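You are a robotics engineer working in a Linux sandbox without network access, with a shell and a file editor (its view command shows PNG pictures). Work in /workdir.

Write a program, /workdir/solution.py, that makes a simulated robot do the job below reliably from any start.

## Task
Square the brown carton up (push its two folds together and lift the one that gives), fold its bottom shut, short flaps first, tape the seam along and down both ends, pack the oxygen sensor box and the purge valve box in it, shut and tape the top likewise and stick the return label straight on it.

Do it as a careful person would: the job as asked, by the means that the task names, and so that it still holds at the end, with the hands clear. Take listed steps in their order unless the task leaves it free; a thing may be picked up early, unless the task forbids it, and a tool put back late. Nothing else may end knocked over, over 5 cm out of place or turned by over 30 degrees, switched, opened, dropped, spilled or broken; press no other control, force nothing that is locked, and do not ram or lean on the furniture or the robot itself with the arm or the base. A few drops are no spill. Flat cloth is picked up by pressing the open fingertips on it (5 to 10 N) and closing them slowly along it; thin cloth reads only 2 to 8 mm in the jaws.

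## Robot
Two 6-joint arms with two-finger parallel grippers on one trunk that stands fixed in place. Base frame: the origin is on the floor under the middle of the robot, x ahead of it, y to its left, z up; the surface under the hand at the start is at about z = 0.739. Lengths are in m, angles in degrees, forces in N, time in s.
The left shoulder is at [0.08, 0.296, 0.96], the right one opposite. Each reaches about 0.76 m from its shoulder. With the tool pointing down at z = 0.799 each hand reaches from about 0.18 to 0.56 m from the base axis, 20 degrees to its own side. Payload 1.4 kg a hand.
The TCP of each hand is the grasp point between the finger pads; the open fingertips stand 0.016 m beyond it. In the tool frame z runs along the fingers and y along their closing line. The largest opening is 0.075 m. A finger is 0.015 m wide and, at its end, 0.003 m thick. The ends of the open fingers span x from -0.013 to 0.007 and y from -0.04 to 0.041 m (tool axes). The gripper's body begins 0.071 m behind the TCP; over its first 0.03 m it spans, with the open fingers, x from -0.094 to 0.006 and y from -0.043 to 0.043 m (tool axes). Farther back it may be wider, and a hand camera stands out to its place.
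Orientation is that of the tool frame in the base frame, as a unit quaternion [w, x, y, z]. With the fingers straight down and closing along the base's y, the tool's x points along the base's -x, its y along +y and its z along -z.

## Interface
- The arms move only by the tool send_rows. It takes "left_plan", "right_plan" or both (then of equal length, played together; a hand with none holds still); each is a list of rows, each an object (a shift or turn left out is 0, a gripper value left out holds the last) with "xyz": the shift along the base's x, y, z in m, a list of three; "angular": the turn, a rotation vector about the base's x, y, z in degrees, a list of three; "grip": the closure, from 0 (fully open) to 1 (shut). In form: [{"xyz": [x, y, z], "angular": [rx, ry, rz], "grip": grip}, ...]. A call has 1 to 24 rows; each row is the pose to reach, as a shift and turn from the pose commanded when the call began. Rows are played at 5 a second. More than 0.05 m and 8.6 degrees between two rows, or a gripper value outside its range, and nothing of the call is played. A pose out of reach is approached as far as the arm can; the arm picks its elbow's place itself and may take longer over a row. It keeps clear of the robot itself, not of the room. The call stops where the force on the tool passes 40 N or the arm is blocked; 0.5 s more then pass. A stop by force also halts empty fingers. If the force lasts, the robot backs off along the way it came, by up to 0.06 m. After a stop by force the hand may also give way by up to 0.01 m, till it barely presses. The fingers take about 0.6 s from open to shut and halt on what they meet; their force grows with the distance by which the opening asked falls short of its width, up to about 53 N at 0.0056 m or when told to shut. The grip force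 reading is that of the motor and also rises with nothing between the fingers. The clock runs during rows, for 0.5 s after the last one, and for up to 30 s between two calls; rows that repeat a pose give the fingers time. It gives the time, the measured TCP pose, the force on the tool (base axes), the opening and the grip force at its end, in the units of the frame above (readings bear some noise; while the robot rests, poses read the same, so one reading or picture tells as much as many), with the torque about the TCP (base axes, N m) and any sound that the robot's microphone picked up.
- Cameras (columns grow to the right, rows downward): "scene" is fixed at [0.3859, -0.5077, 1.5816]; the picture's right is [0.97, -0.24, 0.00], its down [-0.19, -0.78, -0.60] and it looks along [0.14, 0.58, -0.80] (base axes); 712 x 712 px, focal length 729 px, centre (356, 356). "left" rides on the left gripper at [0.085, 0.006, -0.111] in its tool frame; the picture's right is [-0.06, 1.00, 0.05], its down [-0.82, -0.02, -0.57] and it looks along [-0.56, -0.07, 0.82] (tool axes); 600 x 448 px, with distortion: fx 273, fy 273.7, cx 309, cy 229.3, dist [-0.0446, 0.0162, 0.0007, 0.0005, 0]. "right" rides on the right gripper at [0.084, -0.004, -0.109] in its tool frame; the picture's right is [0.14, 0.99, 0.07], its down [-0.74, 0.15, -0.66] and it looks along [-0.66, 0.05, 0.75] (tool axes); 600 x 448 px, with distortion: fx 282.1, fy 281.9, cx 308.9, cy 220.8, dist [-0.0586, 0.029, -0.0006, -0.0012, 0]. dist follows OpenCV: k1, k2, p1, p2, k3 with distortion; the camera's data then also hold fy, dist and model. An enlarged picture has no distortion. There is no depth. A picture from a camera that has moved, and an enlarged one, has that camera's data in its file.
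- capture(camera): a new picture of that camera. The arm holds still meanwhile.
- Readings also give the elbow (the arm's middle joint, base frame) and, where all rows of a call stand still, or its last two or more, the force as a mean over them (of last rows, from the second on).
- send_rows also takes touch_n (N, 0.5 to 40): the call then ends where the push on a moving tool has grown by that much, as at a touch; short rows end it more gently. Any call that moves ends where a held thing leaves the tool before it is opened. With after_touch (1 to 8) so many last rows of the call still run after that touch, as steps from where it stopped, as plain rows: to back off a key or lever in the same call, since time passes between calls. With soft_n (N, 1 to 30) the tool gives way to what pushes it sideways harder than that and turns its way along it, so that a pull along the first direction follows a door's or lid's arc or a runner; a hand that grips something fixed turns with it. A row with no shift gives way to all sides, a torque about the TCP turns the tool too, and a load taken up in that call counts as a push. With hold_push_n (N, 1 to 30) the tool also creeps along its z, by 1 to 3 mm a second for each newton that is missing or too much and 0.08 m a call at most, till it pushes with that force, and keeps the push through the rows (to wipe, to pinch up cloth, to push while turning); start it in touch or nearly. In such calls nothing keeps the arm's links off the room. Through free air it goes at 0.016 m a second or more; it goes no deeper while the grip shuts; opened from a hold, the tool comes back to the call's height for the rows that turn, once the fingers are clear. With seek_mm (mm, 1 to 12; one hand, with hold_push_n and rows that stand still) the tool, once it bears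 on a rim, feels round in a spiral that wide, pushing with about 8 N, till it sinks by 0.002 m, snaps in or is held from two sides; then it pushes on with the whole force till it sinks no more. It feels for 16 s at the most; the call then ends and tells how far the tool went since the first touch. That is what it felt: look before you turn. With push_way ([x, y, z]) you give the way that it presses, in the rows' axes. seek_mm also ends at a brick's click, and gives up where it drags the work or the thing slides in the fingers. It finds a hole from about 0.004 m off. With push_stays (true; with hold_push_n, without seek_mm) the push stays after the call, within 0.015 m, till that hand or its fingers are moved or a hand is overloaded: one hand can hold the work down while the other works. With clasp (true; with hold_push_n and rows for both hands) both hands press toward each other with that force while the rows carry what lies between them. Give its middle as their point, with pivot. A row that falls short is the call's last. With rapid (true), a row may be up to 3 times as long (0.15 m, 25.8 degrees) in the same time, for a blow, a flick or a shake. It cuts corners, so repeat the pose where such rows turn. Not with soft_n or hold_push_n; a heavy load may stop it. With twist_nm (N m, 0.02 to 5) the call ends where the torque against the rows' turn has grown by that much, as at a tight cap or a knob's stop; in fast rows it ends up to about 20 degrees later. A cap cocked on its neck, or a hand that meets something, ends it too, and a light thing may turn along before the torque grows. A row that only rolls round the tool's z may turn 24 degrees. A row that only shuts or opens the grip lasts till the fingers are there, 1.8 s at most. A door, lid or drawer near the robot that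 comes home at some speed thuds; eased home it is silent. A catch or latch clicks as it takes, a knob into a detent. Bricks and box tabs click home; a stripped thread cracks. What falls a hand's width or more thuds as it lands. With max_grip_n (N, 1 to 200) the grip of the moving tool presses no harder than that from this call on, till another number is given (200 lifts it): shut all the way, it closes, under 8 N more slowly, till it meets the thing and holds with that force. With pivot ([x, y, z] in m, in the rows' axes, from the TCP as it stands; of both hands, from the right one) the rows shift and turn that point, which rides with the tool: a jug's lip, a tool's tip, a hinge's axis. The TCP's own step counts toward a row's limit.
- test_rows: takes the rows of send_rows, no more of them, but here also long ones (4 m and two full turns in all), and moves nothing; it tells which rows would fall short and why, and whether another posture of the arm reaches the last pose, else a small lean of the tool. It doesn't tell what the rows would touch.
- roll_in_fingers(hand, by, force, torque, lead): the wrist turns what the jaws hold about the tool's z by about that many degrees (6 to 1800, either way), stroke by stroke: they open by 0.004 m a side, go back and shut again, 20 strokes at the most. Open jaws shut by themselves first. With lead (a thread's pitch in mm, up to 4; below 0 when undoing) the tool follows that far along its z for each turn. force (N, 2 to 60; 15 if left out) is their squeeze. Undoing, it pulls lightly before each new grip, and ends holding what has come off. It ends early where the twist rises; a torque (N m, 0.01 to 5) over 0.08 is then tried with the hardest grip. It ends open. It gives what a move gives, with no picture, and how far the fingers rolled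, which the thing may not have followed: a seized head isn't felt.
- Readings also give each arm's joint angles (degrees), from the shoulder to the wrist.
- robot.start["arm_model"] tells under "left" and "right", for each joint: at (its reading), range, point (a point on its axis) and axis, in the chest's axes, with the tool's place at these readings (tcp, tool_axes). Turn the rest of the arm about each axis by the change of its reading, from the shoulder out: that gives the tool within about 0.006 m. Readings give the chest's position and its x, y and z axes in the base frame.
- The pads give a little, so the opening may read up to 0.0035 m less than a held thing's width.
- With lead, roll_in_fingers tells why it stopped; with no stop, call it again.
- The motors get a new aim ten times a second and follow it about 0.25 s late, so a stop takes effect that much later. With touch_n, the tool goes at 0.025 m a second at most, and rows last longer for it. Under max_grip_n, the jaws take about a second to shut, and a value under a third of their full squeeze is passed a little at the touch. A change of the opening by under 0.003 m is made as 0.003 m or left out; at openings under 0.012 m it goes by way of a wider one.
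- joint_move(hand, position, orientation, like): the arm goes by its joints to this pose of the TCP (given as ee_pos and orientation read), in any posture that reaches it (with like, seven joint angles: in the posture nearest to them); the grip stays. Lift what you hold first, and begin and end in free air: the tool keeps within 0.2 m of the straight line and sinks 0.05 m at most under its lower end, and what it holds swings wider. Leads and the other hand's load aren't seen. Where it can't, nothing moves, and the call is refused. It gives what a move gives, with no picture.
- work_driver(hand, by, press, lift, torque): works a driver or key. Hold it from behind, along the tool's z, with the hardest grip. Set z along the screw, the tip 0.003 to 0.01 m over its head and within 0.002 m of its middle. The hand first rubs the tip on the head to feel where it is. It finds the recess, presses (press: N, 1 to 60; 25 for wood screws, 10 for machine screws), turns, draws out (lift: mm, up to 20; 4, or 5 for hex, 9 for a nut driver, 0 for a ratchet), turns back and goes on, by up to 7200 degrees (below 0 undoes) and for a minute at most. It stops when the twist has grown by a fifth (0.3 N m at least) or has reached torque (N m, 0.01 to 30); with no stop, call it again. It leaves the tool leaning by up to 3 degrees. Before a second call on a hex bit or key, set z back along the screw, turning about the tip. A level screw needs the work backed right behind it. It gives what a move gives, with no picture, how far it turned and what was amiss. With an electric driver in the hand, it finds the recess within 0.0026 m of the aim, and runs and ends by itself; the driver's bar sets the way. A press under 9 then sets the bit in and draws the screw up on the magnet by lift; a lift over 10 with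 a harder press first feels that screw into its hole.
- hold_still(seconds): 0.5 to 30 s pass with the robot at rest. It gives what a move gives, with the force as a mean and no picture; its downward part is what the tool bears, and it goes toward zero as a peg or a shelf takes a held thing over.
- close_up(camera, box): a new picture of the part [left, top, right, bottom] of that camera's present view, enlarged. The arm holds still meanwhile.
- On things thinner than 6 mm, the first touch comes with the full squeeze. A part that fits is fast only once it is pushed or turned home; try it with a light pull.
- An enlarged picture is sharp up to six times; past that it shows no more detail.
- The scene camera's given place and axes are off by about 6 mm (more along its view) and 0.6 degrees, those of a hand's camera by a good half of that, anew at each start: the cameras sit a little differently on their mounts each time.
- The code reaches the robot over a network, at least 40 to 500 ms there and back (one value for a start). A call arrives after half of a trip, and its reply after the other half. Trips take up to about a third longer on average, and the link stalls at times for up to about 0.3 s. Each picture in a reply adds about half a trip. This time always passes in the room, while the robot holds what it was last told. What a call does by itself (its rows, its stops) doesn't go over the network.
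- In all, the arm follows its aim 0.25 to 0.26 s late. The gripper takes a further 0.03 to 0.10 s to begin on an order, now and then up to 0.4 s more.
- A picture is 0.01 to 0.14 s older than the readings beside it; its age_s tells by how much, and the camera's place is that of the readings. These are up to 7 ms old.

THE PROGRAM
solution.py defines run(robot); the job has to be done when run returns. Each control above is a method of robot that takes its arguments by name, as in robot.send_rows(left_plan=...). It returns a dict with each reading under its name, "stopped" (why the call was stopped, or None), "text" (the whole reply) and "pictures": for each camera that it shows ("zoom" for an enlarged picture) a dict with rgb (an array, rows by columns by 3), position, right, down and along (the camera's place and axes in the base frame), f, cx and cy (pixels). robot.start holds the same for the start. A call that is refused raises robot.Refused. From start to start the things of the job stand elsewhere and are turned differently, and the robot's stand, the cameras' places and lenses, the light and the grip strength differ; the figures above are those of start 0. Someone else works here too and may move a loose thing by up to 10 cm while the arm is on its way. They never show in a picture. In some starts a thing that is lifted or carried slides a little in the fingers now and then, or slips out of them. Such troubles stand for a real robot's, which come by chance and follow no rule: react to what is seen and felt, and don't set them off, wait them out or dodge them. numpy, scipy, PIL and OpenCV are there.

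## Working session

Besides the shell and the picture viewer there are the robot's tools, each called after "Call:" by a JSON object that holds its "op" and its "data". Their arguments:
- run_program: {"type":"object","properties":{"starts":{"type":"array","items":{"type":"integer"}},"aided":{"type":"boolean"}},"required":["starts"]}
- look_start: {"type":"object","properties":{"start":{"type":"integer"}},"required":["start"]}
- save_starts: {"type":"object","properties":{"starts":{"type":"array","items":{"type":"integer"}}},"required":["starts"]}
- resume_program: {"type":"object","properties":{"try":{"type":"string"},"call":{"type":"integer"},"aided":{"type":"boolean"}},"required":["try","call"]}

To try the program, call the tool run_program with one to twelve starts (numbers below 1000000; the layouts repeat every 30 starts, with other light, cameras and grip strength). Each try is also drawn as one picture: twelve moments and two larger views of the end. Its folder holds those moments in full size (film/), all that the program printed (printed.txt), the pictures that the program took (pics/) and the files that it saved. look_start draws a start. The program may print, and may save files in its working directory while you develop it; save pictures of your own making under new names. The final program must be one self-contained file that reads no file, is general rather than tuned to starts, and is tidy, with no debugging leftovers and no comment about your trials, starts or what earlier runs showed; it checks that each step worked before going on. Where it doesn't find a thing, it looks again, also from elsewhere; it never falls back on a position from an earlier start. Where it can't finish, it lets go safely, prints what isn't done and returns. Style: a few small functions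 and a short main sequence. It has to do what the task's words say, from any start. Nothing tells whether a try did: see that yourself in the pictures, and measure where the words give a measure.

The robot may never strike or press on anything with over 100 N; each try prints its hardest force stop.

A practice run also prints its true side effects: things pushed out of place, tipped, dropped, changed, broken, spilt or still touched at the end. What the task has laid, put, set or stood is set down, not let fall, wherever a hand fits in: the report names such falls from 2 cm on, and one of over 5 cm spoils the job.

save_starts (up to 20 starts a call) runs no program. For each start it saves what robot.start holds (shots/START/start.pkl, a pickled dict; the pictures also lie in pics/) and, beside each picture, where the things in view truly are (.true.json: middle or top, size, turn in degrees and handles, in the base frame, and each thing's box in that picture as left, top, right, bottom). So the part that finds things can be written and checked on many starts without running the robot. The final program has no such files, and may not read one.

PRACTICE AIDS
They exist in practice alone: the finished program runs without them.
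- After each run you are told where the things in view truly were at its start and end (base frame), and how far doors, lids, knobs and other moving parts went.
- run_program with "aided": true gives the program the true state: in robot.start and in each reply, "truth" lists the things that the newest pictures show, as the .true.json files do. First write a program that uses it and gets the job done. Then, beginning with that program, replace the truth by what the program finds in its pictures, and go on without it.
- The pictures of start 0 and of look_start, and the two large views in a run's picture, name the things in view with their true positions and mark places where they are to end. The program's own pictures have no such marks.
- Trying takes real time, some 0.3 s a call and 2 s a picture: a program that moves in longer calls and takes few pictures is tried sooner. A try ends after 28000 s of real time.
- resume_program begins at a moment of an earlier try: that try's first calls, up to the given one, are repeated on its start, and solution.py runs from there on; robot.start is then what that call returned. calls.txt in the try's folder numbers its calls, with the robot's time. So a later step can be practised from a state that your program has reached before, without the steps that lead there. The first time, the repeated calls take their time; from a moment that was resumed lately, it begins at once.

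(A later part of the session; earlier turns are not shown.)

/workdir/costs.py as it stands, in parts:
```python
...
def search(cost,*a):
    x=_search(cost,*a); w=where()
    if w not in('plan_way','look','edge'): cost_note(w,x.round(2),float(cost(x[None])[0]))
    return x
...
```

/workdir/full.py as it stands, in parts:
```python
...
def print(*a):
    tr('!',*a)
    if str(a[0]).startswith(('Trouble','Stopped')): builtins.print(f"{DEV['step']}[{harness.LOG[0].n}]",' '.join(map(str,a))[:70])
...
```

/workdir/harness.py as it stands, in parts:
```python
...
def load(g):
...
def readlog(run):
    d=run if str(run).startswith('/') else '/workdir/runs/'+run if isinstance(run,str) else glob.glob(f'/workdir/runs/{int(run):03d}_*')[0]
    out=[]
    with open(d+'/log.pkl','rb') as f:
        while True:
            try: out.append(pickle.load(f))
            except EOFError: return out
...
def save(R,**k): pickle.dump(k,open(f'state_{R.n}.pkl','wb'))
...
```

```bash
cd /workdir && cat src/b_arm.py src/i_flaps.py
```

```text
# ---------------------------------------------------------------- kinematics

SIDE = {"left": 1.0, "right": -1.0}
OTHER = {"left": "right", "right": "left"}
SHOULDER_AHEAD, UPPER_ARM, FOREARM, WRIST_LINK = 0.02, 0.264, vec(0.245, 0, 0.06), 0.074
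WRIST_TO_TCP = vec(0.044, 0, 0.1663)
FINGER_END = vec(0, 0, 0.016)
TOOL_AT_ZERO = np.column_stack([-Z, Y, X])
JOINT_AXES = (Z, Y, Y, Y, -Z, X)
JOINT_LOW, JOINT_HIGH = vec(-148, -88, 2, -88, -88, -118), vec(173, 118, 175, 88, 88, 118)
LINK_MASSES = ((1, 1.4, (0, 0, 0.13)), (2, 1.0, (0.12, 0, 0.05)), (3, 0.45, (0.06, 0, 0.03)),
               (4, 0.4, (0.03, 0, 0)), (6, 0.65, (-0.03, 0, -0.09)))
JOINT_STIFFNESS = np.radians(vec(78, 78, 78, 10.5, 10.5, 10.5))


def arm_foot(hand):
    return vec(0.06, 0.3 * SIDE[hand], 0.96)


def link_frames(hand, q):
    """Frames at the six joints and at the TCP; q is counted alike on both arms."""
    frames = [pose(arm_foot(hand))]
    shifts = (0 * X, SHOULDER_AHEAD * X, UPPER_ARM * Z, FOREARM, WRIST_LINK * X, 0 * X)
    for shift, axis, angle in zip(shifts, JOINT_AXES, np.moveaxis(q - vec(0, 0, 90, 0, 0, 0), -1, 0)):
        frames.append(frames[-1] @ pose(shift, rot(axis, angle)))
    return frames[1:] + [frames[-1] @ pose(TOOL_AT_ZERO @ WRIST_TO_TCP, TOOL_AT_ZERO)]


def tool_pose(hand, q):
    return link_frames(hand, q)[-1]


def solve_joints(hand, T):
    """Joint angles for a tool pose, and the degrees left to the nearest limit (below 0: out of reach)."""
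    wrist = apply(T, -WRIST_TO_TCP) - arm_foot(hand)
    yaw = heading(wrist)
    R = rot(Z, -yaw) @ T[..., :3, :3] @ TOOL_AT_ZERO.T
    pitch = wrap(angle_of(-R[..., 2, 0], R[..., 0, 0]) - 60) + 60
    swing = -np.degrees(np.arcsin(np.clip(R[..., 1, 0], -1, 1)))
    roll = angle_of(-R[..., 1, 2], R[..., 1, 1])
    out = length(wrist[..., :2]) - SHOULDER_AHEAD - WRIST_LINK * cosd(pitch)
    up = wrist[..., 2] + WRIST_LINK * sind(pitch)
    span, fore = np.hypot(out, up), length(FOREARM)
    bend = np.degrees(np.arccos(np.clip((span ** 2 - UPPER_ARM ** 2 - fore ** 2) / (2 * UPPER_ARM * fore), -1, 1)))
    lean = angle_of(out, up) - angle_of(fore * sind(bend), UPPER_ARM + fore * cosd(bend))
    elbow = bend + angle_of(FOREARM[2], FOREARM[0])
    q = vec(yaw, lean, elbow, pitch + 90 - lean - elbow, swing, roll)
    return q, np.minimum(np.minimum(q - JOINT_LOW, JOINT_HIGH - q).min(-1), (UPPER_ARM + fore - 0.002 - span) * 500)


def within_reach(hand, T):
    """The pose itself, or the nearest one that keeps the joints off their limits."""
    q, spare = solve_joints(hand, T)
    if spare >= 1:
        return T
    low, high = np.maximum(JOINT_LOW + 1.5, vec(-180, -180, 29, -180, -180, -180)), JOINT_HIGH - 1.5

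    def miss(joints):
        return difference(tool_pose(hand, joints), T) * vec(1000, 1000, 1000, 0.5, 0.5, 0.5)

    return tool_pose(hand, least_squares(miss, np.clip(q, low + 1, high - 1), bounds=(low, high), xtol=1e-4).x)


def joint_torques(frames, point, force, link=5):
    """What a force at a point of a link does to the joints before it."""
    axes = np.array([F[:3, :3] @ axis for F, axis in zip(frames, JOINT_AXES)])
    levers = point - np.array([F[:3, 3] for F in frames[:6]])
    return np.sum(np.cross(levers, force) * axes, axis=1) * (np.arange(6) <= link)


def weight_torques(frames):
    return sum(joint_torques(frames, apply(frames[link], at), -9.81 * mass * Z, link) for link, mass, at in LINK_MASSES)


def joint_give(load, way):
    """Degrees by which the links lie off their motors: they sag under load and have some play."""
    return (vec(0.04, 0.045, 0.01, 0.2, 0.25, 0.6) * load + vec(0, 0, 0, 0.08, 0.15, 0.03) * np.tanh(load / 0.05)
            - vec(0.18, 0.04, 0, 0, 0.04, 0.03) * way)


def joint_lag(load, way):
    """Degrees by which friction keeps the motors behind their aim."""
    return way * (vec(0.25, 0.23, 0.48, 0.18, 0.44, 0.4) + vec(0, 0.055, 0, 0.22, 0, 0) * abs(load)) \
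        - vec(0, 0.018, 0.008, 0, 0, 0) * load


def read_joints(reply, hand):
    a, s = reply[hand + "_joint angles"], -SIDE[hand]
    return vec(s * a[0], a[1], a[3], a[4], s * (a[5] - 90), s * a[6])


def read_pose(reply, hand):
    w, x, y, z = reply[hand + "_orientation"]
    return pose(reply[hand + "_ee_pos"], Rotation.from_quat([x, y, z, w]).as_matrix())


def camera_pose(picture):
    axes = np.column_stack([picture[axis] for axis in ("right", "down", "along")])
    return pose(picture["position"], Rotation.from_matrix(axes).as_matrix())


# -------------------------------------------------------------------- motion

def too_long(step):
    return length(step[:3]) > 0.0495 or length(step[3:]) > 8.55


class Arm:
    """What is known of one arm: its errors, where it is meant to be and what it was told."""

    def __init__(self, hand, reply):
        self.hand, self.zero, self.eye, self.stand = hand, np.zeros(6), np.eye(4), np.eye(4)
        self.way, self.trim, self.push = np.zeros(6), np.zeros(6), np.zeros(3)
        self.told = self.goal = read_pose(reply, hand)
        self.mount, self.cast, self.unsure = np.eye(4), np.zeros(3, np.float32), False
        self.carry()
        self.note(reply)

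    def carry(self, weight=0.0, middle=FINGER_END, end=FINGER_END, balls=()):
        """Tells what the hand holds, in the tool's frame: its weight, its working end and its shape."""
        self.weight, self.middle, self.end, self.held = weight, middle, end, balls

    def burden(self, frames):
        return joint_torques(frames, apply(frames[6], self.middle), -self.weight * Z) \
            + joint_torques(frames, apply(frames[6], self.end), -self.push)

    def note(self, reply):
        self.read = read_pose(reply, self.hand)
        self.force, self.width = np.array(reply[self.hand + "_wrist_force"]), reply[self.hand + "_grip_width"]

    def joints(self):
        """The links' true angles, but for the errors of their zeros."""
        q = solve_joints(self.hand, self.read)[0]
        frames = link_frames(self.hand, q)
        return q + joint_give(weight_torques(frames) + self.burden(frames), self.way)

    def at(self):
        return self.stand @ tool_pose(self.hand, self.joints() + self.zero)

    def tip(self):
        return apply(self.at(), self.end)

    def order_for(self, T, push):
        """The pose to ask for, so that the hand truly gets to T and pushes with that force there."""
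        q, before = (solve_joints(self.hand, inv(self.stand) @ place)[0] for place in (T, self.goal))
        frames = link_frames(self.hand, q)
        self.way = np.clip(self.way + (q - before) / 0.12, -1, 1)
        self.goal, self.push = T, push
        burden = self.burden(frames)
        load = weight_torques(frames) + burden
        motors = q - self.zero - joint_give(load, self.way) + joint_lag(load, self.way) - burden / JOINT_STIFFNESS + self.trim
        return within_reach(self.hand, tool_pose(self.hand, motors))


class Arms(dict):
    """Moves the hands through true poses in the base frame."""

    def __init__(self, robot):
        super().__init__({hand: Arm(hand, robot.start) for hand in HANDS})
        self.robot = robot

    def play(self, waiting, grips, options):
        """Sends rows of ordered poses, in as many calls as it takes."""
        hands = list(waiting[0])
        while waiting:
            origin = {hand: self[hand].told for hand in hands}
            plans, last = {hand: [] for hand in hands}, {hand: np.zeros(6) for hand in hands}
            while waiting and all(len(plans[hand]) < 24 and length(last[hand][3:]) < 160 for hand in hands):
                row = {hand: difference(T, origin[hand]) for hand, T in waiting[0].items()}
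                if any(too_long(row[hand] - last[hand]) for hand in hands):
                    waiting.insert(0, {hand: blend(self[hand].told, T, 0.5) for hand, T in waiting[0].items()})
                    continue
                for hand, T in waiting.pop(0).items():
                    self[hand].told, last[hand] = T, row[hand]
                    closure = {"grip": float(grips[hand])} if grips and hand in grips else {}
                    plans[hand].append({"xyz": row[hand][:3].tolist(), "angular": row[hand][3:].tolist(), **closure})
            self.reply = self.robot.send_rows(**{hand + "_plan": rows for hand, rows in plans.items()}, **options)
            before = {hand: arm.read for hand, arm in self.items()}
            for arm in self.values():
                arm.note(self.reply)
            stopped = self.reply["stopped"] or ("out of reach" if "out of reach" in self.reply["text"] else None)
            if stopped:
                for hand in HANDS if self.reply["stopped"] else hands:
                    arm = self[hand]
                    arm.told, arm.push = arm.read if hand in hands else before[hand], np.zeros(3)
                    arm.goal, arm.unsure = arm.at(), True
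                raise (Slipped if "left the tool" in stopped else Stopped)(stopped.split(";")[0])

    def move(self, speed=0.15, spin=38.0, grips=None, push=None, left=None, right=None, **options):
        """Moves one hand or both through poses, in straight lines and in step with each other."""
        goals = {hand: [goal] if isinstance(goal, np.ndarray) else list(goal)
                 for hand, goal in zip(HANDS, (left, right)) if goal is not None}
        paths = {hand: [self[hand].goal] for hand in goals}
        for k in range(max(len(goal) for goal in goals.values())):
            legs = {hand: (paths[hand][-1], goal[min(k, len(goal) - 1)]) for hand, goal in goals.items()}
            gaps = [difference(B, A) for A, B in legs.values()]
            seconds = max(max(length(gap[:3]) / speed, length(gap[3:]) / spin) for gap in gaps)
            steps = max(1, int(np.ceil(5 * seconds - 1e-6)))
            for hand, (A, B) in legs.items():
                paths[hand] += [blend(A, B, (i + 1) / steps) for i in range(steps)]
        orders = {}
        for hand, path in paths.items():
            forces = np.linspace(self[hand].push, (push or {}).get(hand, np.zeros(3)), len(path))
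            orders[hand] = [self[hand].order_for(T, force) for T, force in zip(path[1:], forces[1:])]
        self.play([dict(zip(orders, row)) for row in zip(*orders.values())], grips, options)

    def settle(self, hand):
        """In free air: takes out the offset that a stop may have left between the orders and the arm."""
        arm = self[hand]
        miss = difference(arm.at(), arm.goal)
        if arm.unsure:
            arm.unsure = False
            arm.told = pose(arm.told[:3, 3] + miss[:3], from_turn(miss[3:]) @ arm.told[:3, :3])
            self.move(**{hand: [arm.goal] * 2})

    def swing(self, grips=None, **goals):
        """Goes to poses through free air, turning all joints evenly."""
        ends = {hand: [solve_joints(hand, T)[0] for T in (self[hand].goal, goal)] for hand, goal in goals.items()}
        steps = max(2, int(max(np.abs(b - a).max() for a, b in ends.values()) / 20) + 1)
        self.move(0.22, 40, grips, **{
            hand: [tool_pose(hand, a + (b - a) * i / steps) for i in range(1, steps)] + [goals[hand]]
            for hand, (a, b) in ends.items()})

    def press(self, **forces):
        self.move(push=forces, **{hand: [self[hand].goal] * 3 for hand in forces})

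    def grip(self, hand, closure, **options):
        self.play([{hand: self[hand].told}], {hand: closure}, options)
        return self[hand].width


# --------------------------------------------------------- folding the flaps

PUSH_OFF, CREASE_TORQUES = 0.005, (0.45, 0.3, 0.45, 0.3)


def plan_crease(bench, hand, square, side, most):
    """A pinch of a flap from above, in the frame of its crease, with which it can be tilted in that far."""
    stages = ((bench.carton, 0, 0.05, 0.04), (bench.carton, 0, 0, 0.04), (square, most, 0, 0), (square, most / 2, 0.05, 0.04))

    def grasp(x):
        return fingertip(vec(x[..., 2], -0.06, 0), aim(x[..., :1] * X + Y, np.sign(x[..., 1:2]) * X))

    def cost(x):
        return x[:, 0] ** 2 + (x[:, 2] / 0.08) ** 2 + sum(
            risk(hand, carton.hinge(side, angle) @ shifted(grasp(x), -off * Y),
                 bench.blocks(carton.folded([side], angle)), None, width, (), 24) for carton, angle, off, width in stages)

    return grasp(search(cost, (-1.2, -1, -0.05), (1.2, 1, 0.05), 60, 4))


def crease(bench, hand, side, most):
    """Pinches a flap, draws the carton to its place by it and tilts it in, until it keeps half of that angle."""
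    arms, carton, rest = bench.arms, bench.carton, bench.carton.flaps[side]
    square = Carton(bench.spots.top_up if carton.flaps[4] > 45 else bench.spots.bottom_up, 90, carton.flaps)
    grasp = plan_crease(bench, hand, square, side, most)
    bench.withdraw(OTHER[hand])
    bench.go(hand, carton.hinge(side, rest) @ pose(-0.05 * Y) @ grasp, 0.5)
    arms.move(0.1, **{hand: carton.hinge(side, rest) @ grasp})
    if arms.grip(hand, 1) < 0.001:
        raise Failed("the hand missed the flap")
    arms.move(0.06, 20, **{hand: square.hinge(side, rest) @ grasp})
    arms.move(0.06, 30, push={hand: -5 * Z}, **{hand: list(square.hinge(side, np.linspace(rest, most, 7)) @ grasp)})
    arms.robot.hold_still(seconds=4)
    arms.move(0.06, 30, **{hand: list(square.hinge(side, most * vec(0.85, 0.7, 0.52)) @ grasp)})
    arms.grip(hand, 0.5)
    arms.move(**{hand: square.hinge(side, most / 2) @ pose(-0.05 * Y) @ grasp})
    bench.carton = square.folded([side], most / 2)
    bench.see_carton()


class Fold:
    """One hand's way over the outside of a flap, in its own half and clear of the other hand's fold."""

    def __init__(self, bench, hand, side, radius, last, beside=None, ending=None):
        self.hand, self.side, self.radius, self.torque = hand, side, radius, CREASE_TORQUES[side]
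        self.carton = Carton(bench.carton.frame, 90, bench.carton.flaps)
        self.angle = self.rest = bench.carton.flaps[side]
        self.angles = np.linspace(18, last, round(last / 18))
        outward = -self.carton.hinge(side, 0)[:3, 2]

        def wish(T, k):
            middles, radii = arm_balls(hand, solve_joints(hand, T)[0], 0.0)
            own_half = np.min(((middles - self.carton.frame[:3, 3]) @ outward - radii)[..., :41], -1)
            return np.maximum(0, 0.6 - own_half / 0.015) ** 2 + (ending(T) if ending and self.angles[k] == last else 0)

        scenes = [(bench.blocks(self.carton.folded((side, side - 2), angle)),
                   beside and bench.balls(beside.hand, beside.place(angle))) for angle in self.angles]
        self.path = plan_stroke(hand, [self.carton.on_flap(side, a, radius, PUSH_OFF) for a in self.angles], scenes, wish)

    def place(self, angle, off=PUSH_OFF):
        step = np.interp(angle, self.angles[[0, -1]], (0, len(self.path) - 1.001))
        lean = blend(self.path[int(step)], self.path[int(step) + 1], step % 1)[:3, :3]
        return fingertip(self.carton.on_flap(self.side, angle, self.radius, off), lean)

    def push(self):
        share = np.clip((self.angle - self.rest) / 14, 0, 1)
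        return share * self.torque / self.radius * self.carton.hinge(self.side, self.angle)[:3, 2]

    def keeps_up(self, arms):
        """Learns how stiff the crease is from how far the fingertip lags."""
        lag = apply(self.place(self.angle), FINGER_END) - arms[self.hand].tip()
        usual = CREASE_TORQUES[self.side]
        self.torque = max(0.4 * usual, self.torque + 11 * lag @ self.carton.hinge(self.side, self.angle)[:3, 2])
        if self.torque > 3.2 * usual or length(lag) > 0.04:
            raise Failed("a flap did not fold")
        return abs(lag @ self.carton.hinge(self.side, self.angle)[:3, 2]) < 0.006


def bend(bench, folds, last):
    """Leads both fingertips round their creases together, so that their pushes balance."""
    arms, first = bench.arms, min(fold.rest for fold in folds)
    for fold in folds:
        bench.go(fold.hand, fold.place(fold.rest, 0.035), 1)
    arms.move(0.06, **{fold.hand: fold.place(fold.rest, 0.008) for fold in folds})
    for angle in np.linspace(first + 5, last, int((last - first) / 9) + 1):
        for fold in folds:
            fold.angle = max(fold.angle, angle)
        for _ in range(4):
            arms.move(0.06, push={fold.hand: fold.push() for fold in folds},
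                      **{fold.hand: fold.place(fold.angle) for fold in folds})
            if all([fold.keeps_up(arms) for fold in folds]):
                break


def fold_short_flaps(bench):
    """Bends them just so far past level that they spring back to level."""
    for side in (LEFT, RIGHT):
        if bench.carton.flaps[side] < 18:
            crease(bench, "right", side, 58)
    for last in (158, 167, 175):
        left = Fold(bench, "left", LEFT, 0.06, last)
        right = Fold(bench, "right", RIGHT, 0.06, last, left)
        bend(bench, (left, right), last)
        bench.arms.robot.hold_still(seconds=5)
        for angles in ((140, 120, 100), (75, 50)):
            bench.arms.move(0.08, **{fold.hand: [fold.place(angle) for angle in angles] for fold in (left, right)})
        bench.carton = left.carton.folded((LEFT, RIGHT), 92)
        bench.see_carton()
        if min(bench.carton.flaps[[LEFT, RIGHT]]) > 86:
            return
    raise Failed("the short flaps do not stay down")


def fold_long_flaps(bench):
    """Folds them and leaves the left hand on them, a finger on either side of the seam."""
    for side in (BACK, FRONT):
        if bench.carton.flaps[side] < 12:
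            crease(bench, "left", side, 41)
    arms, face = bench.arms, bench.carton.face()

    def hold(across, tilt):
        return face @ fingertip(vec(0, across, PUSH_OFF), rot(X, -tilt) @ aim(X - Z, -X))

    holding = arm_balls("left", solve_joints("left", hold(0, 0))[0], 0.03)
    left = Fold(bench, "left", BACK, 0.066, 90, None, lambda T: np.sum((T - hold(0.02, 20))[:, :3, :3] ** 2, (1, 2)))
    right = Fold(bench, "right", FRONT, 0.054, 90, left, lambda T: risk("right", T, [], holding))
    bend(bench, (left, right), 90)
    bench.carton = bench.carton.folded(range(4), 90)
    arms.move(0.03, push=dict(left=left.push(), right=1.3 * right.push()), left=hold(0.016, 8), right=right.place(90))
    arms.move(0.08, push=dict(left=left.push()), grips=dict(left=0.6), left=hold(0, 8))
    arms.move(0.02, 15, push=dict(left=1.7 * left.push()), left=hold(0, 0), right=right.place(90))
    arms.move(0.1, right=shifted(right.place(90) @ pose(-0.05 * Z), 0.02 * Z))
    arms.press(left=-22 * Z)
```

```bash
cd /workdir && grep -l snap runs/*/trace.txt | tail -8; for r in $(grep -l snap runs/*/trace.txt | tail -6 | head -5); do echo $r; grep -E 'snap|rip$|rip ' $r | grep -v grip | cut -c1-190; done; grep -E '^ *(21[3-9]|22[0-9])' runs/097_start4/calls.txt | cut -c1-200; cat wy.py seen.py
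```

```text
runs/097_start4/trace.txt
runs/097_start4/trace.txt
5[217] . roll:84<tape_seam:93 off 0 0 0, 0 0 0 op 89 fl 90 94 90 95 | 0 1 -7 F 0 -1 22 ; -4 1 -2 F 3 0 3 gun off 1 -2 -9, 86 tilt 93 rip
5[224] . roll:84<tape_seam:97 off -1 -1 0, 0 0 0 op 89 fl 88 97 91 95 | -1 1 -5 F -1 1 23 ; 5 1 2 F 0 -1 0 gun off 4 -1 -9, 75 tilt 94 snap
5[225] . roll:84<tape_seam:98 off -1 -1 0, 0 0 0 op 89 fl 54 97 91 95 | -1 1 -5 F -1 2 24 ; 5 4 4 F 0 0 -5 gun off 2 -1 -9, 75 tilt 94 rip
213 479.0 s send_rows
214 480.7 s send_rows
215 481.8 s send_rows
216 484.2 s send_rows
217 485.3 s send_rows
218 487.5 s send_rows
219 489.9 s send_rows
220 491.4 s send_rows
221 494.6 s send_rows
222 495.7 s send_rows
223 497.6 s send_rows
224 502.2 s send_rows
225 503.3 s send_rows
226 507.6 s send_rows
227 508.7 s send_rows
228 510.2 s send_rows
229 512.5 s send_rows
"""wy.py run a b [hands]: tips in the true carton's face frame, joints and nearest gaps"""
exec(open('/workdir/off.py').read())
L=harness.readlog(sys.argv[1]); R=types.SimpleNamespace(truth={}); import glob
st=sorted((pickle.load(open(f,'rb')) for f in glob.glob(f'/workdir/runs/{sys.argv[1]}/step_*.pkl')),key=lambda s:s[0])
for l in L:
    harness.Log.note(R,l['reply']); R.mem=l['mem']
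    if int(sys.argv[2])<=l['n']<=int(sys.argv[3]) and 'left_ee_pos' in l['reply']:
        e=Carton(**[s for s in st if s[0]<l['n']][-1][1]['carton'])
        c=canon(Carton(*harness.true_carton(R,globals(),None)),e); A={}
        for h in HANDS: A[h]=Arm.__new__(Arm); A[h].__dict__.update(l['arms'][h]); A[h].note(l['reply'])
        table=[(pose((0.75,-0.2,R.mem['C'][2,3]-0.05)),vec(0.55,1,0.05))]
        print(l['n'],*[f"{(1000*apply(inv(c.face()),A[h].tip())).round().astype(int)} z{(A[h].at()[:3,2]@c.face()[:3,:3]).round(2)} {why(h,A[h].at(),table+c.blocks(),arm_balls(OTHER[h],A[OTHER[h]].joints(),A[OTHER[h]].width),A[h].width,A[h].held)} |" for h in HANDS if len(sys.argv)<5 or h[0] in sys.argv[4]])
"""recorded looks at the carton: cases() -> tag, views, bench dict, guess, true carton"""
import os; os.environ['OMP_NUM_THREADS']=os.environ['OPENBLAS_NUM_THREADS']='1'
exec(open('/workdir/off.py').read())
import glob,re
def view_of(run,n):
    d,b,fresh=pickle.load(open(f'/workdir/runs/{run}/view_{n}.pkl','rb'))
    v=View.__new__(View); v.__dict__.update(d); v.maps={}; v.tones=np.log(cv2.GaussianBlur(v.rgb,(0,0),0.7).astype(np.float32)+60); return v,b,fresh
def cases(*runs):
    for run in runs:
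        ns=sorted(int(f.split('_')[-1][:-4]) for f in glob.glob(f'/workdir/runs/{run}/view_*.pkl')); L=harness.readlog(run); R=types.SimpleNamespace(truth={})
        seen=[int(n) for n in re.findall(r'\[(\d+)\] seen',open(f'/workdir/runs/{run}/trace.txt').read())]
        for l in L:
            harness.Log.note(R,l['reply']); R.mem=l['mem']
            if l['n'] in seen:
                vs=[view_of(run,n) for n in [n for n in ns if n<=l['n']][-2:]]; e=Carton(**vs[0][1]['carton'])
                yield f"{run}:{l['n']}",[v[0] for v in vs],vs[0][1],e,canon(Carton(*harness.true_carton(R,globals(),None)),e)
```

```bash
cd /workdir && python3 -c "
import pickle,numpy as np
from PIL import Image
ims=[]
for n in (257,259):
    v=pickle.load(open(f'runs/097_start4/view_{n}.pkl','rb'))
    print(type(v), [type(x) for x in v] if isinstance(v,(list,tuple)) else v.keys())
"; ls runs/097_start4/pics | head -50
```

```text
<class 'tuple'> [<class 'dict'>, <class 'dict'>, <class 'dict'>]
<class 'tuple'> [<class 'dict'>, <class 'dict'>, <class 'dict'>]
123_right.json
123_right.png
140_left.json
140_left.png
141_right.json
141_right.png
159_left.json
159_left.png
160_right.json
160_right.png
193_left.json
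193_left.png
194_right.json
194_right.png
209_left.json
209_left.png
210_right.json
210_right.png
224_left.json
224_left.png
225_right.json
225_right.png
247_right.json
247_right.png
288_left.json
288_left.png
289_right.json
289_right.png
293_left.json
293_left.png
294_right.json
294_right.png
299_left.json
299_left.png
300_right.json
300_right.png
302_left.json
302_left.png
304_right.json
304_right.png
320_left.json
320_left.png
321_right.json
321_right.png
336_left.json
336_left.png
337_right.json
337_right.png
342_left.json
342_left.png
```

```bash
cd /workdir && cat > tmp/snd.py <<'E'
exec(open('/workdir/off.py').read())
import glob,os
for run in sys.argv[1:]:
  for d in sorted(glob.glob(f'/workdir/runs/{run}*')):
    try: L=harness.readlog(os.path.basename(d))
    except Exception as e: continue
    out=[]
    for l in L:
        t=l['reply'].get('text','')
        for line in t.split('\n'):
            if 'sound' in line.lower(): out.append((l['n'],line.strip()[:90]))
    if any('rip' in o[1] or 'snap' in o[1] for o in out): print(os.path.basename(d),out)
E
python3 tmp/snd.py 0 2>&1 | cut -c1-600 | tail -22
python3 -c "
from PIL import Image
a=[Image.open(f'runs/097_start4/pics/{n}.png') for n in ('302_left','304_right','299_left','300_right')]
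W=Image.new('RGB',(1200,896))
for i,x in enumerate(a): W.paste(x.resize((600,448)),(600*(i%2),448*(i//2)))
W.save('tmp/v.png')"
```

```text
(no output)
```

View /workdir/tmp/v.png

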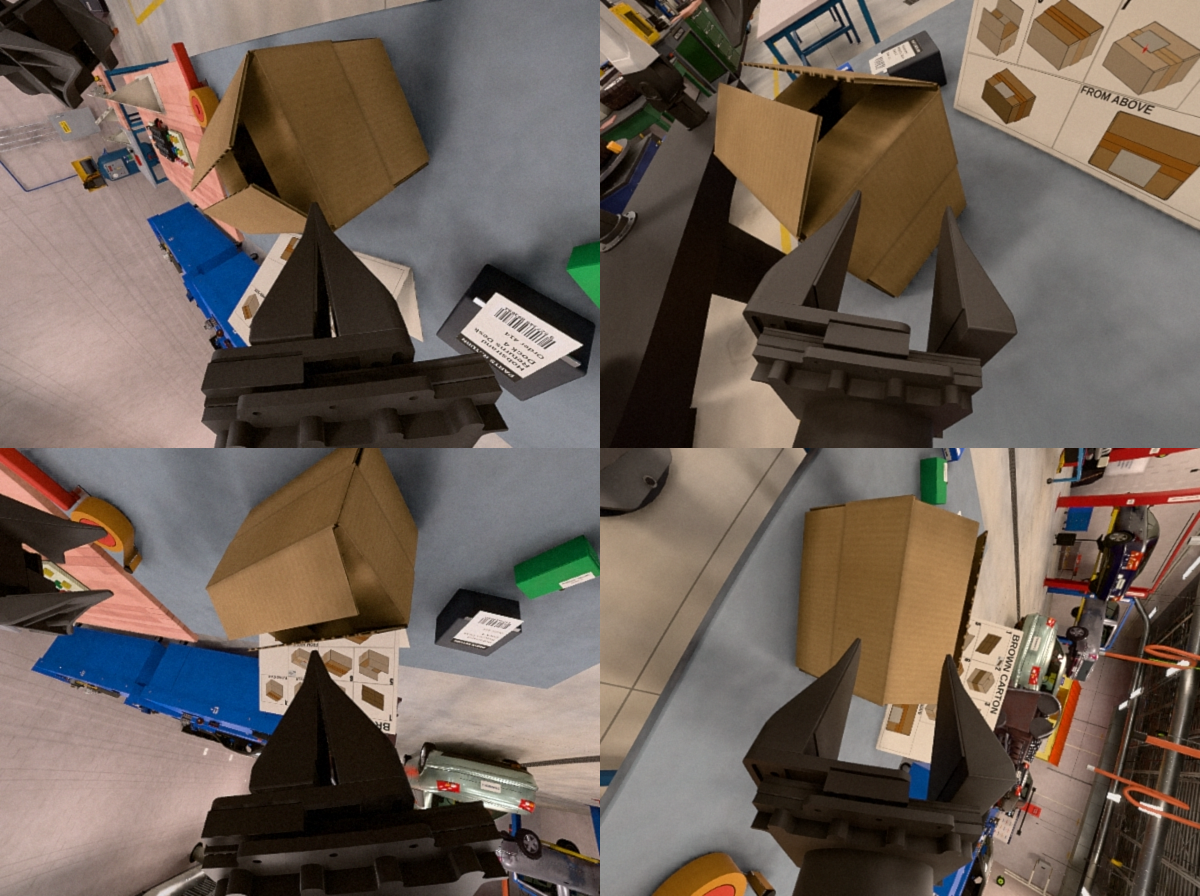

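```bash
cd /workdir && cat > tmp/snd.py <<'E'
exec(open('/workdir/off.py').read())
import glob,os,re
for run in sys.argv[1:]:
  for d in sorted(glob.glob(f'/workdir/runs/{run}*')):
    try: L=harness.readlog(os.path.basename(d))
    except Exception as e: continue
    out=[]
    for l in L:
        t=l['reply'].get('text','')
        for line in t.split('\n'):
            if re.search(r'\b(rip|snap)',line): out.append((l['n'],line.strip()[-70:]))
    if out: print(os.path.basename(d),out)
E
python3 tmp/snd.py 0 2>&1 | cut -c1-420 | tail -22; cat harness.py | head -120
```

```text
061_start0 [(208, 'heard: rip, rip'), (211, 'heard: rip'), (212, 'heard: rip, rip'), (218, 'heard: rip, rip, rip'), (221, 'heard: rip'), (222, 'heard: rip')]
062_start0 [(208, 'heard: rip, rip')]
063_start0 [(208, 'heard: rip, rip'), (211, 'heard: rip'), (212, 'heard: rip, rip'), (218, 'heard: rip, rip, rip'), (221, 'heard: rip'), (222, 'heard: rip')]
064_start0 [(208, 'heard: rip'), (211, 'heard: rip'), (212, 'heard: rip, rip'), (218, 'heard: rip, rip, rip'), (221, 'heard: rip'), (222, 'heard: rip'), (223, 'heard: snap')]
065_start0 [(208, 'heard: rip'), (211, 'heard: rip'), (212, 'heard: rip, rip'), (218, 'heard: rip, rip, rip'), (221, 'heard: rip'), (222, 'heard: rip'), (223, 'heard: snap')]
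066_start0 [(208, 'heard: rip'), (211, 'heard: rip'), (212, 'heard: rip, rip'), (218, 'heard: rip, rip, rip'), (221, 'heard: rip'), (222, 'heard: rip'), (223, 'heard: snap')]
067_start0 [(208, 'heard: rip'), (211, 'heard: rip'), (212, 'heard: rip, rip'), (218, 'heard: rip, rip, rip'), (221, 'heard: rip'), (222, 'heard: rip'), (223, 'heard: snap')]
068_start0 [(208, 'heard: rip'), (211, 'heard: rip'), (212, 'heard: rip, rip'), (218, 'heard: rip, rip, rip'), (221, 'heard: rip'), (222, 'heard: rip'), (223, 'heard: snap')]
069_start0 [(208, 'heard: rip'), (211, 'heard: rip'), (212, 'heard: rip, rip'), (218, 'heard: rip, rip, rip'), (221, 'heard: rip'), (222, 'heard: rip'), (223, 'heard: snap')]
070_start0 [(208, 'heard: rip'), (211, 'heard: rip'), (212, 'heard: rip, rip'), (218, 'heard: rip, rip, rip'), (221, 'heard: rip'), (222, 'heard: rip'), (223, 'heard: snap')]
071_start0 [(208, 'heard: rip'), (211, 'heard: rip'), (212, 'heard: rip, rip'), (218, 'heard: rip, rip, rip'), (221, 'heard: rip'), (222, 'heard: rip'), (223, 'heard: snap'), (437, 'heard: rip'), (438, 'heard: snap, rip'), (441, 'heard: rip'), (442, 'heard: rip'), (448, 'heard: rip, rip, rip'), (451, 'heard: rip'), (452, 'heard: rip, snap, rip'), (453, 'heard: snap')]
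072_start0 [(208, 'heard: rip'), (211, 'heard: rip'), (212, 'heard: rip, rip'), (218, 'heard: rip, rip, rip'), (221, 'heard: rip'), (222, 'heard: rip'), (223, 'heard: snap'), (437, 'heard: rip'), (438, 'heard: snap, rip'), (441, 'heard: rip'), (442, 'heard: rip'), (448, 'heard: rip, rip, rip'), (451, 'heard: rip'), (452, 'heard: rip, snap, rip'), (453, 'heard: snap')]
073_start0 [(208, 'heard: rip'), (211, 'heard: rip'), (212, 'heard: rip, rip'), (218, 'heard: rip, rip, rip'), (221, 'heard: rip'), (222, 'heard: rip'), (223, 'heard: snap'), (445, 'heard: rip'), (453, 'heard: snap, rip'), (456, 'heard: rip')]
074_start0 [(208, 'heard: rip'), (211, 'heard: rip'), (212, 'heard: rip, rip'), (218, 'heard: rip, rip, rip'), (221, 'heard: rip'), (222, 'heard: rip'), (223, 'heard: snap')]
075_start0 [(208, 'heard: rip'), (209, 'heard: rip'), (212, 'heard: rip'), (213, 'heard: rip'), (220, 'heard: rip, rip, rip'), (223, 'heard: rip'), (224, 'heard: rip'), (237, 'heard: snap')]
076_start0 [(208, 'heard: rip'), (209, 'heard: rip'), (212, 'heard: rip'), (213, 'heard: rip'), (220, 'heard: rip, rip, rip'), (231, 'heard: snap')]
077_start0 [(208, 'heard: rip'), (209, 'heard: rip'), (211, 'heard: rip'), (213, 'heard: rip'), (220, 'heard: rip, rip, rip'), (223, 'heard: rip'), (224, 'heard: rip'), (225, 'heard: snap')]
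078_start0 [(208, 'heard: rip'), (211, 'heard: rip'), (212, 'heard: rip, rip'), (218, 'heard: rip, rip, rip'), (221, 'heard: rip'), (222, 'heard: rip'), (223, 'heard: snap'), (437, 'heard: rip'), (438, 'heard: snap, rip'), (441, 'heard: rip'), (442, 'heard: rip'), (448, 'heard: rip, rip, rip'), (451, 'heard: rip'), (452, 'heard: rip, snap, rip'), (453, 'heard: snap')]
079_start0 [(208, 'heard: rip'), (211, 'heard: rip'), (212, 'heard: rip, rip'), (218, 'heard: rip, rip, rip'), (221, 'heard: rip'), (222, 'heard: rip'), (223, 'heard: snap'), (437, 'heard: rip'), (438, 'heard: snap, rip'), (441, 'heard: rip'), (442, 'heard: rip'), (448, 'heard: rip, rip, rip'), (451, 'heard: rip'), (452, 'heard: rip, snap, rip'), (453, 'heard: snap')]
080_start0 [(208, 'heard: rip'), (211, 'heard: rip'), (212, 'heard: rip, rip'), (218, 'heard: rip, rip, rip'), (221, 'heard: rip'), (222, 'heard: rip'), (223, 'heard: snap'), (437, 'heard: rip'), (438, 'heard: snap, rip'), (441, 'heard: rip'), (442, 'heard: rip'), (448, 'heard: rip, rip, rip'), (451, 'heard: rip'), (452, 'heard: rip, snap, rip'), (453, 'heard: snap')]
081_start0 [(208, 'heard: rip'), (211, 'heard: rip'), (212, 'heard: rip, rip'), (218, 'heard: rip, rip, rip'), (221, 'heard: rip'), (222, 'heard: rip'), (223, 'heard: snap'), (437, 'heard: rip'), (438, 'heard: snap, rip'), (441, 'heard: rip'), (442, 'heard: rip'), (448, 'heard: rip, rip, rip'), (451, 'heard: rip'), (452, 'heard: rip, snap, rip'), (453, 'heard: snap')]
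097_start4 [(217, 'heard: rip'), (224, 'heard: snap'), (225, 'heard: rip')]
"""development harness: logs calls, lets experiments resume."""
import os,sys,glob,pickle,time,json,numpy as np
np.set_printoptions(precision=3,suppress=True,linewidth=160)
def load(g):
    for f in sorted(glob.glob('/workdir/src/*.py')): exec(compile(open(f).read(),f,'exec'),g)
    wr=g['within_reach']
    def within_reach(hand,T):
        U=wr(hand,T)
        if U is not T:
            d=np.linalg.norm(U[:3,3]-T[:3,3]); a=np.linalg.norm(g['turn_of'](U[:3,:3]@T[:3,:3].T))
            if (d>0.003 or a>8) and g.get('_last')!=(hand,LOG[0].n): g['_last']=(hand,LOG[0].n); (g['OUT'].append if 'OUT' in g else print)(f'clamp {hand[0]} {d*1000:.0f}mm {a:.0f}deg')
        return U
    g['within_reach']=within_reach
LOG=[None]
class Log:
    def __init__(s,robot,n0=0):
        s.r=robot; s.start=robot.start; s.Refused=robot.Refused; s.n=n0; s.f=open('log.pkl','ab'); s.truth={}; s.t0=time.time()
        s.note(robot.start); s.hook=None; s.mem={}; s.A=None; LOG[0]=s
    def note(s,r):
        t=r.get('truth') if isinstance(r,dict) else None
        if t:
            s.fresh={x['name']:x for x in (t['things'] if isinstance(t,dict) else t)}
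            s.truth.update(s.fresh)
    def __getattr__(s,name):
        fn=getattr(s.r,name)
        def call(**k):
            t=time.time(); r=fn(**k); s.n+=1; s.note(r)
            pickle.dump(dict(n=s.n,arms={h:dict(a.__dict__) for h,a in s.A.items()} if s.A else None,mem=s.mem,name=name,args=k,dt=time.time()-t,reply={a:b for a,b in r.items() if a!='pictures'},pics=list(r.get('pictures',{}))),s.f); s.f.flush()
            if r.get('stopped'): print(f'[{s.n}] STOPPED',r['stopped'][:150])
            for key in r:
                if 'reach' in key or 'clear' in key: print(f'[{s.n}]',key,r[key])
            if s.hook: s.hook(name,r)
            return r
        return call
def readlog(run):
    d=run if str(run).startswith('/') else '/workdir/runs/'+run if isinstance(run,str) else glob.glob(f'/workdir/runs/{int(run):03d}_*')[0]
    out=[]
    with open(d+'/log.pkl','rb') as f:
        while True:
            try: out.append(pickle.load(f))
            except EOFError: return out
def state(R,tag='',cam='scene'):
    if cam: R.capture(camera=cam)
    T=R.fresh; c=T.get('brown carton',{})
    w=[(180-T['brown carton back wall']['now']) if 'back' in n else T[n]['now'] for n in T if n.endswith('wall')]
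    f=lambda e:' '.join(f"{n[0].upper()}{T['brown carton %s %s flap'%(n,e)]['now']:.0f}" if 'brown carton %s %s flap'%(n,e) in T else n[0]+'?' for n in ('left','right','front','back'))
    print(f'[{R.n}] {tag}: c',c.get('centre'),'yaw',c.get('yaw'),'tilt',c.get('tilt'),'wall',w[:1],'bot',f('bottom'),'top',f('top'))
def save(R,**k): pickle.dump(k,open(f'state_{R.n}.pkl','wb'))
def restore(run,n):
    return pickle.load(open(glob.glob(f'/workdir/runs/{int(run):03d}_*')[0]+f'/state_{n}.pkl','rb'))

def begin(robot,g,run=None,n=0):
    R=Log(robot,n)
    if run:
        L=[l for l in readlog(run) if l['n']<=n]
        assert L[-1]['n']==n
        for l in L: R.note(l['reply']); pickle.dump(l,R.f)
        R.note(robot.start)
        if 'left_ee_pos' not in R.start: R.start=[l['reply'] for l in L if 'left_ee_pos' in l['reply']][-1]
    A=g['Arms'](R); R.A=A
    if run:
        for h in A:
            A[h].__dict__.update(L[-1]['arms'][h]); A[h].note(R.start)
        R.mem=L[-1]['mem']
    return R,A
def mark(R,tag):
    R.hold_still(seconds=0.5); print('MARK',tag,R.n)
def calibrated(R,A,g):
    import dev
    views=g['look_around'](A); cal=g['Calibration'](A,views); c=R.truth['brown carton']
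    C=cal.level_on(g['pose']([*c['centre'][:2],c['foot_top_z'][0]],g['rot']([0,0,1],c['yaw'])))
    R.mem['C']=C; R.mem['W']=C@g['inv'](g['pose']([*c['centre'][:2],c['foot_top_z'][0]],g['rot']([0,0,1],true_yaw(R))))
    dev.saveviews(views,R.truth); mark(R,'calibrated'); return C
def true_yaw(R):
    T=R.truth; d=np.subtract(T['brown carton back wall']['pivot'],T['brown carton']['centre']); return np.degrees(np.arctan2(d[1],d[0]))
SIDES=('front','right','back','left')
def true_carton(R,g,cam='scene'):
    """pose (in the program's frame), opening and flaps from the truth"""
    if cam: R.capture(camera=cam)
    T=R.truth; F=R.fresh
    w=[(180-F[n]['now']) if 'back' in n else F[n]['now'] for n in F if n.endswith('wall')]; th=w[0] if w else T['brown carton right wall']['now']
    fl=np.array([T.get(f'brown carton {s} {e} flap',{}).get('now',0) for e in ('bottom','top') for s in SIDES])
    B=g['carton_blocks'](np.eye(4),th,fl); a=[];b=[]
    for k,s in enumerate(SIDES):
        for j,n in enumerate((f'brown carton {s} wall' if k else 'brown carton',f'brown carton {s} bottom flap',f'brown carton {s} top flap')):
            if n in F: a.append(B[3*k+j][0][:3,3]); b.append(F[n]['centre'])
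    a,b=np.array(a),np.array(b); Rm=g['Rotation'].align_vectors(b-b.mean(0),a-a.mean(0))[0].as_matrix()
    return R.mem['W']@g['pose'](b.mean(0)-Rm@a.mean(0),Rm),th,fl
def true_blocks(R,g,skip=()):
    W=R.mem['W']; z=R.mem['C'][2,3]; pose,rot,vec=g['pose'],g['rot'],g['vec']
    B=[(pose((0.75,-0.2,z-0.05)),vec(0.5,1,0.05))]
    for n in ('oxygen sensor box','purge valve box','label feeder','return label','red tape gun'):
        if n in R.truth and n not in skip: t=R.truth[n]; B.append((W@pose(t['centre'],rot([0,0,1],t['yaw'])),np.array(t['size'])/2))
    return B
```

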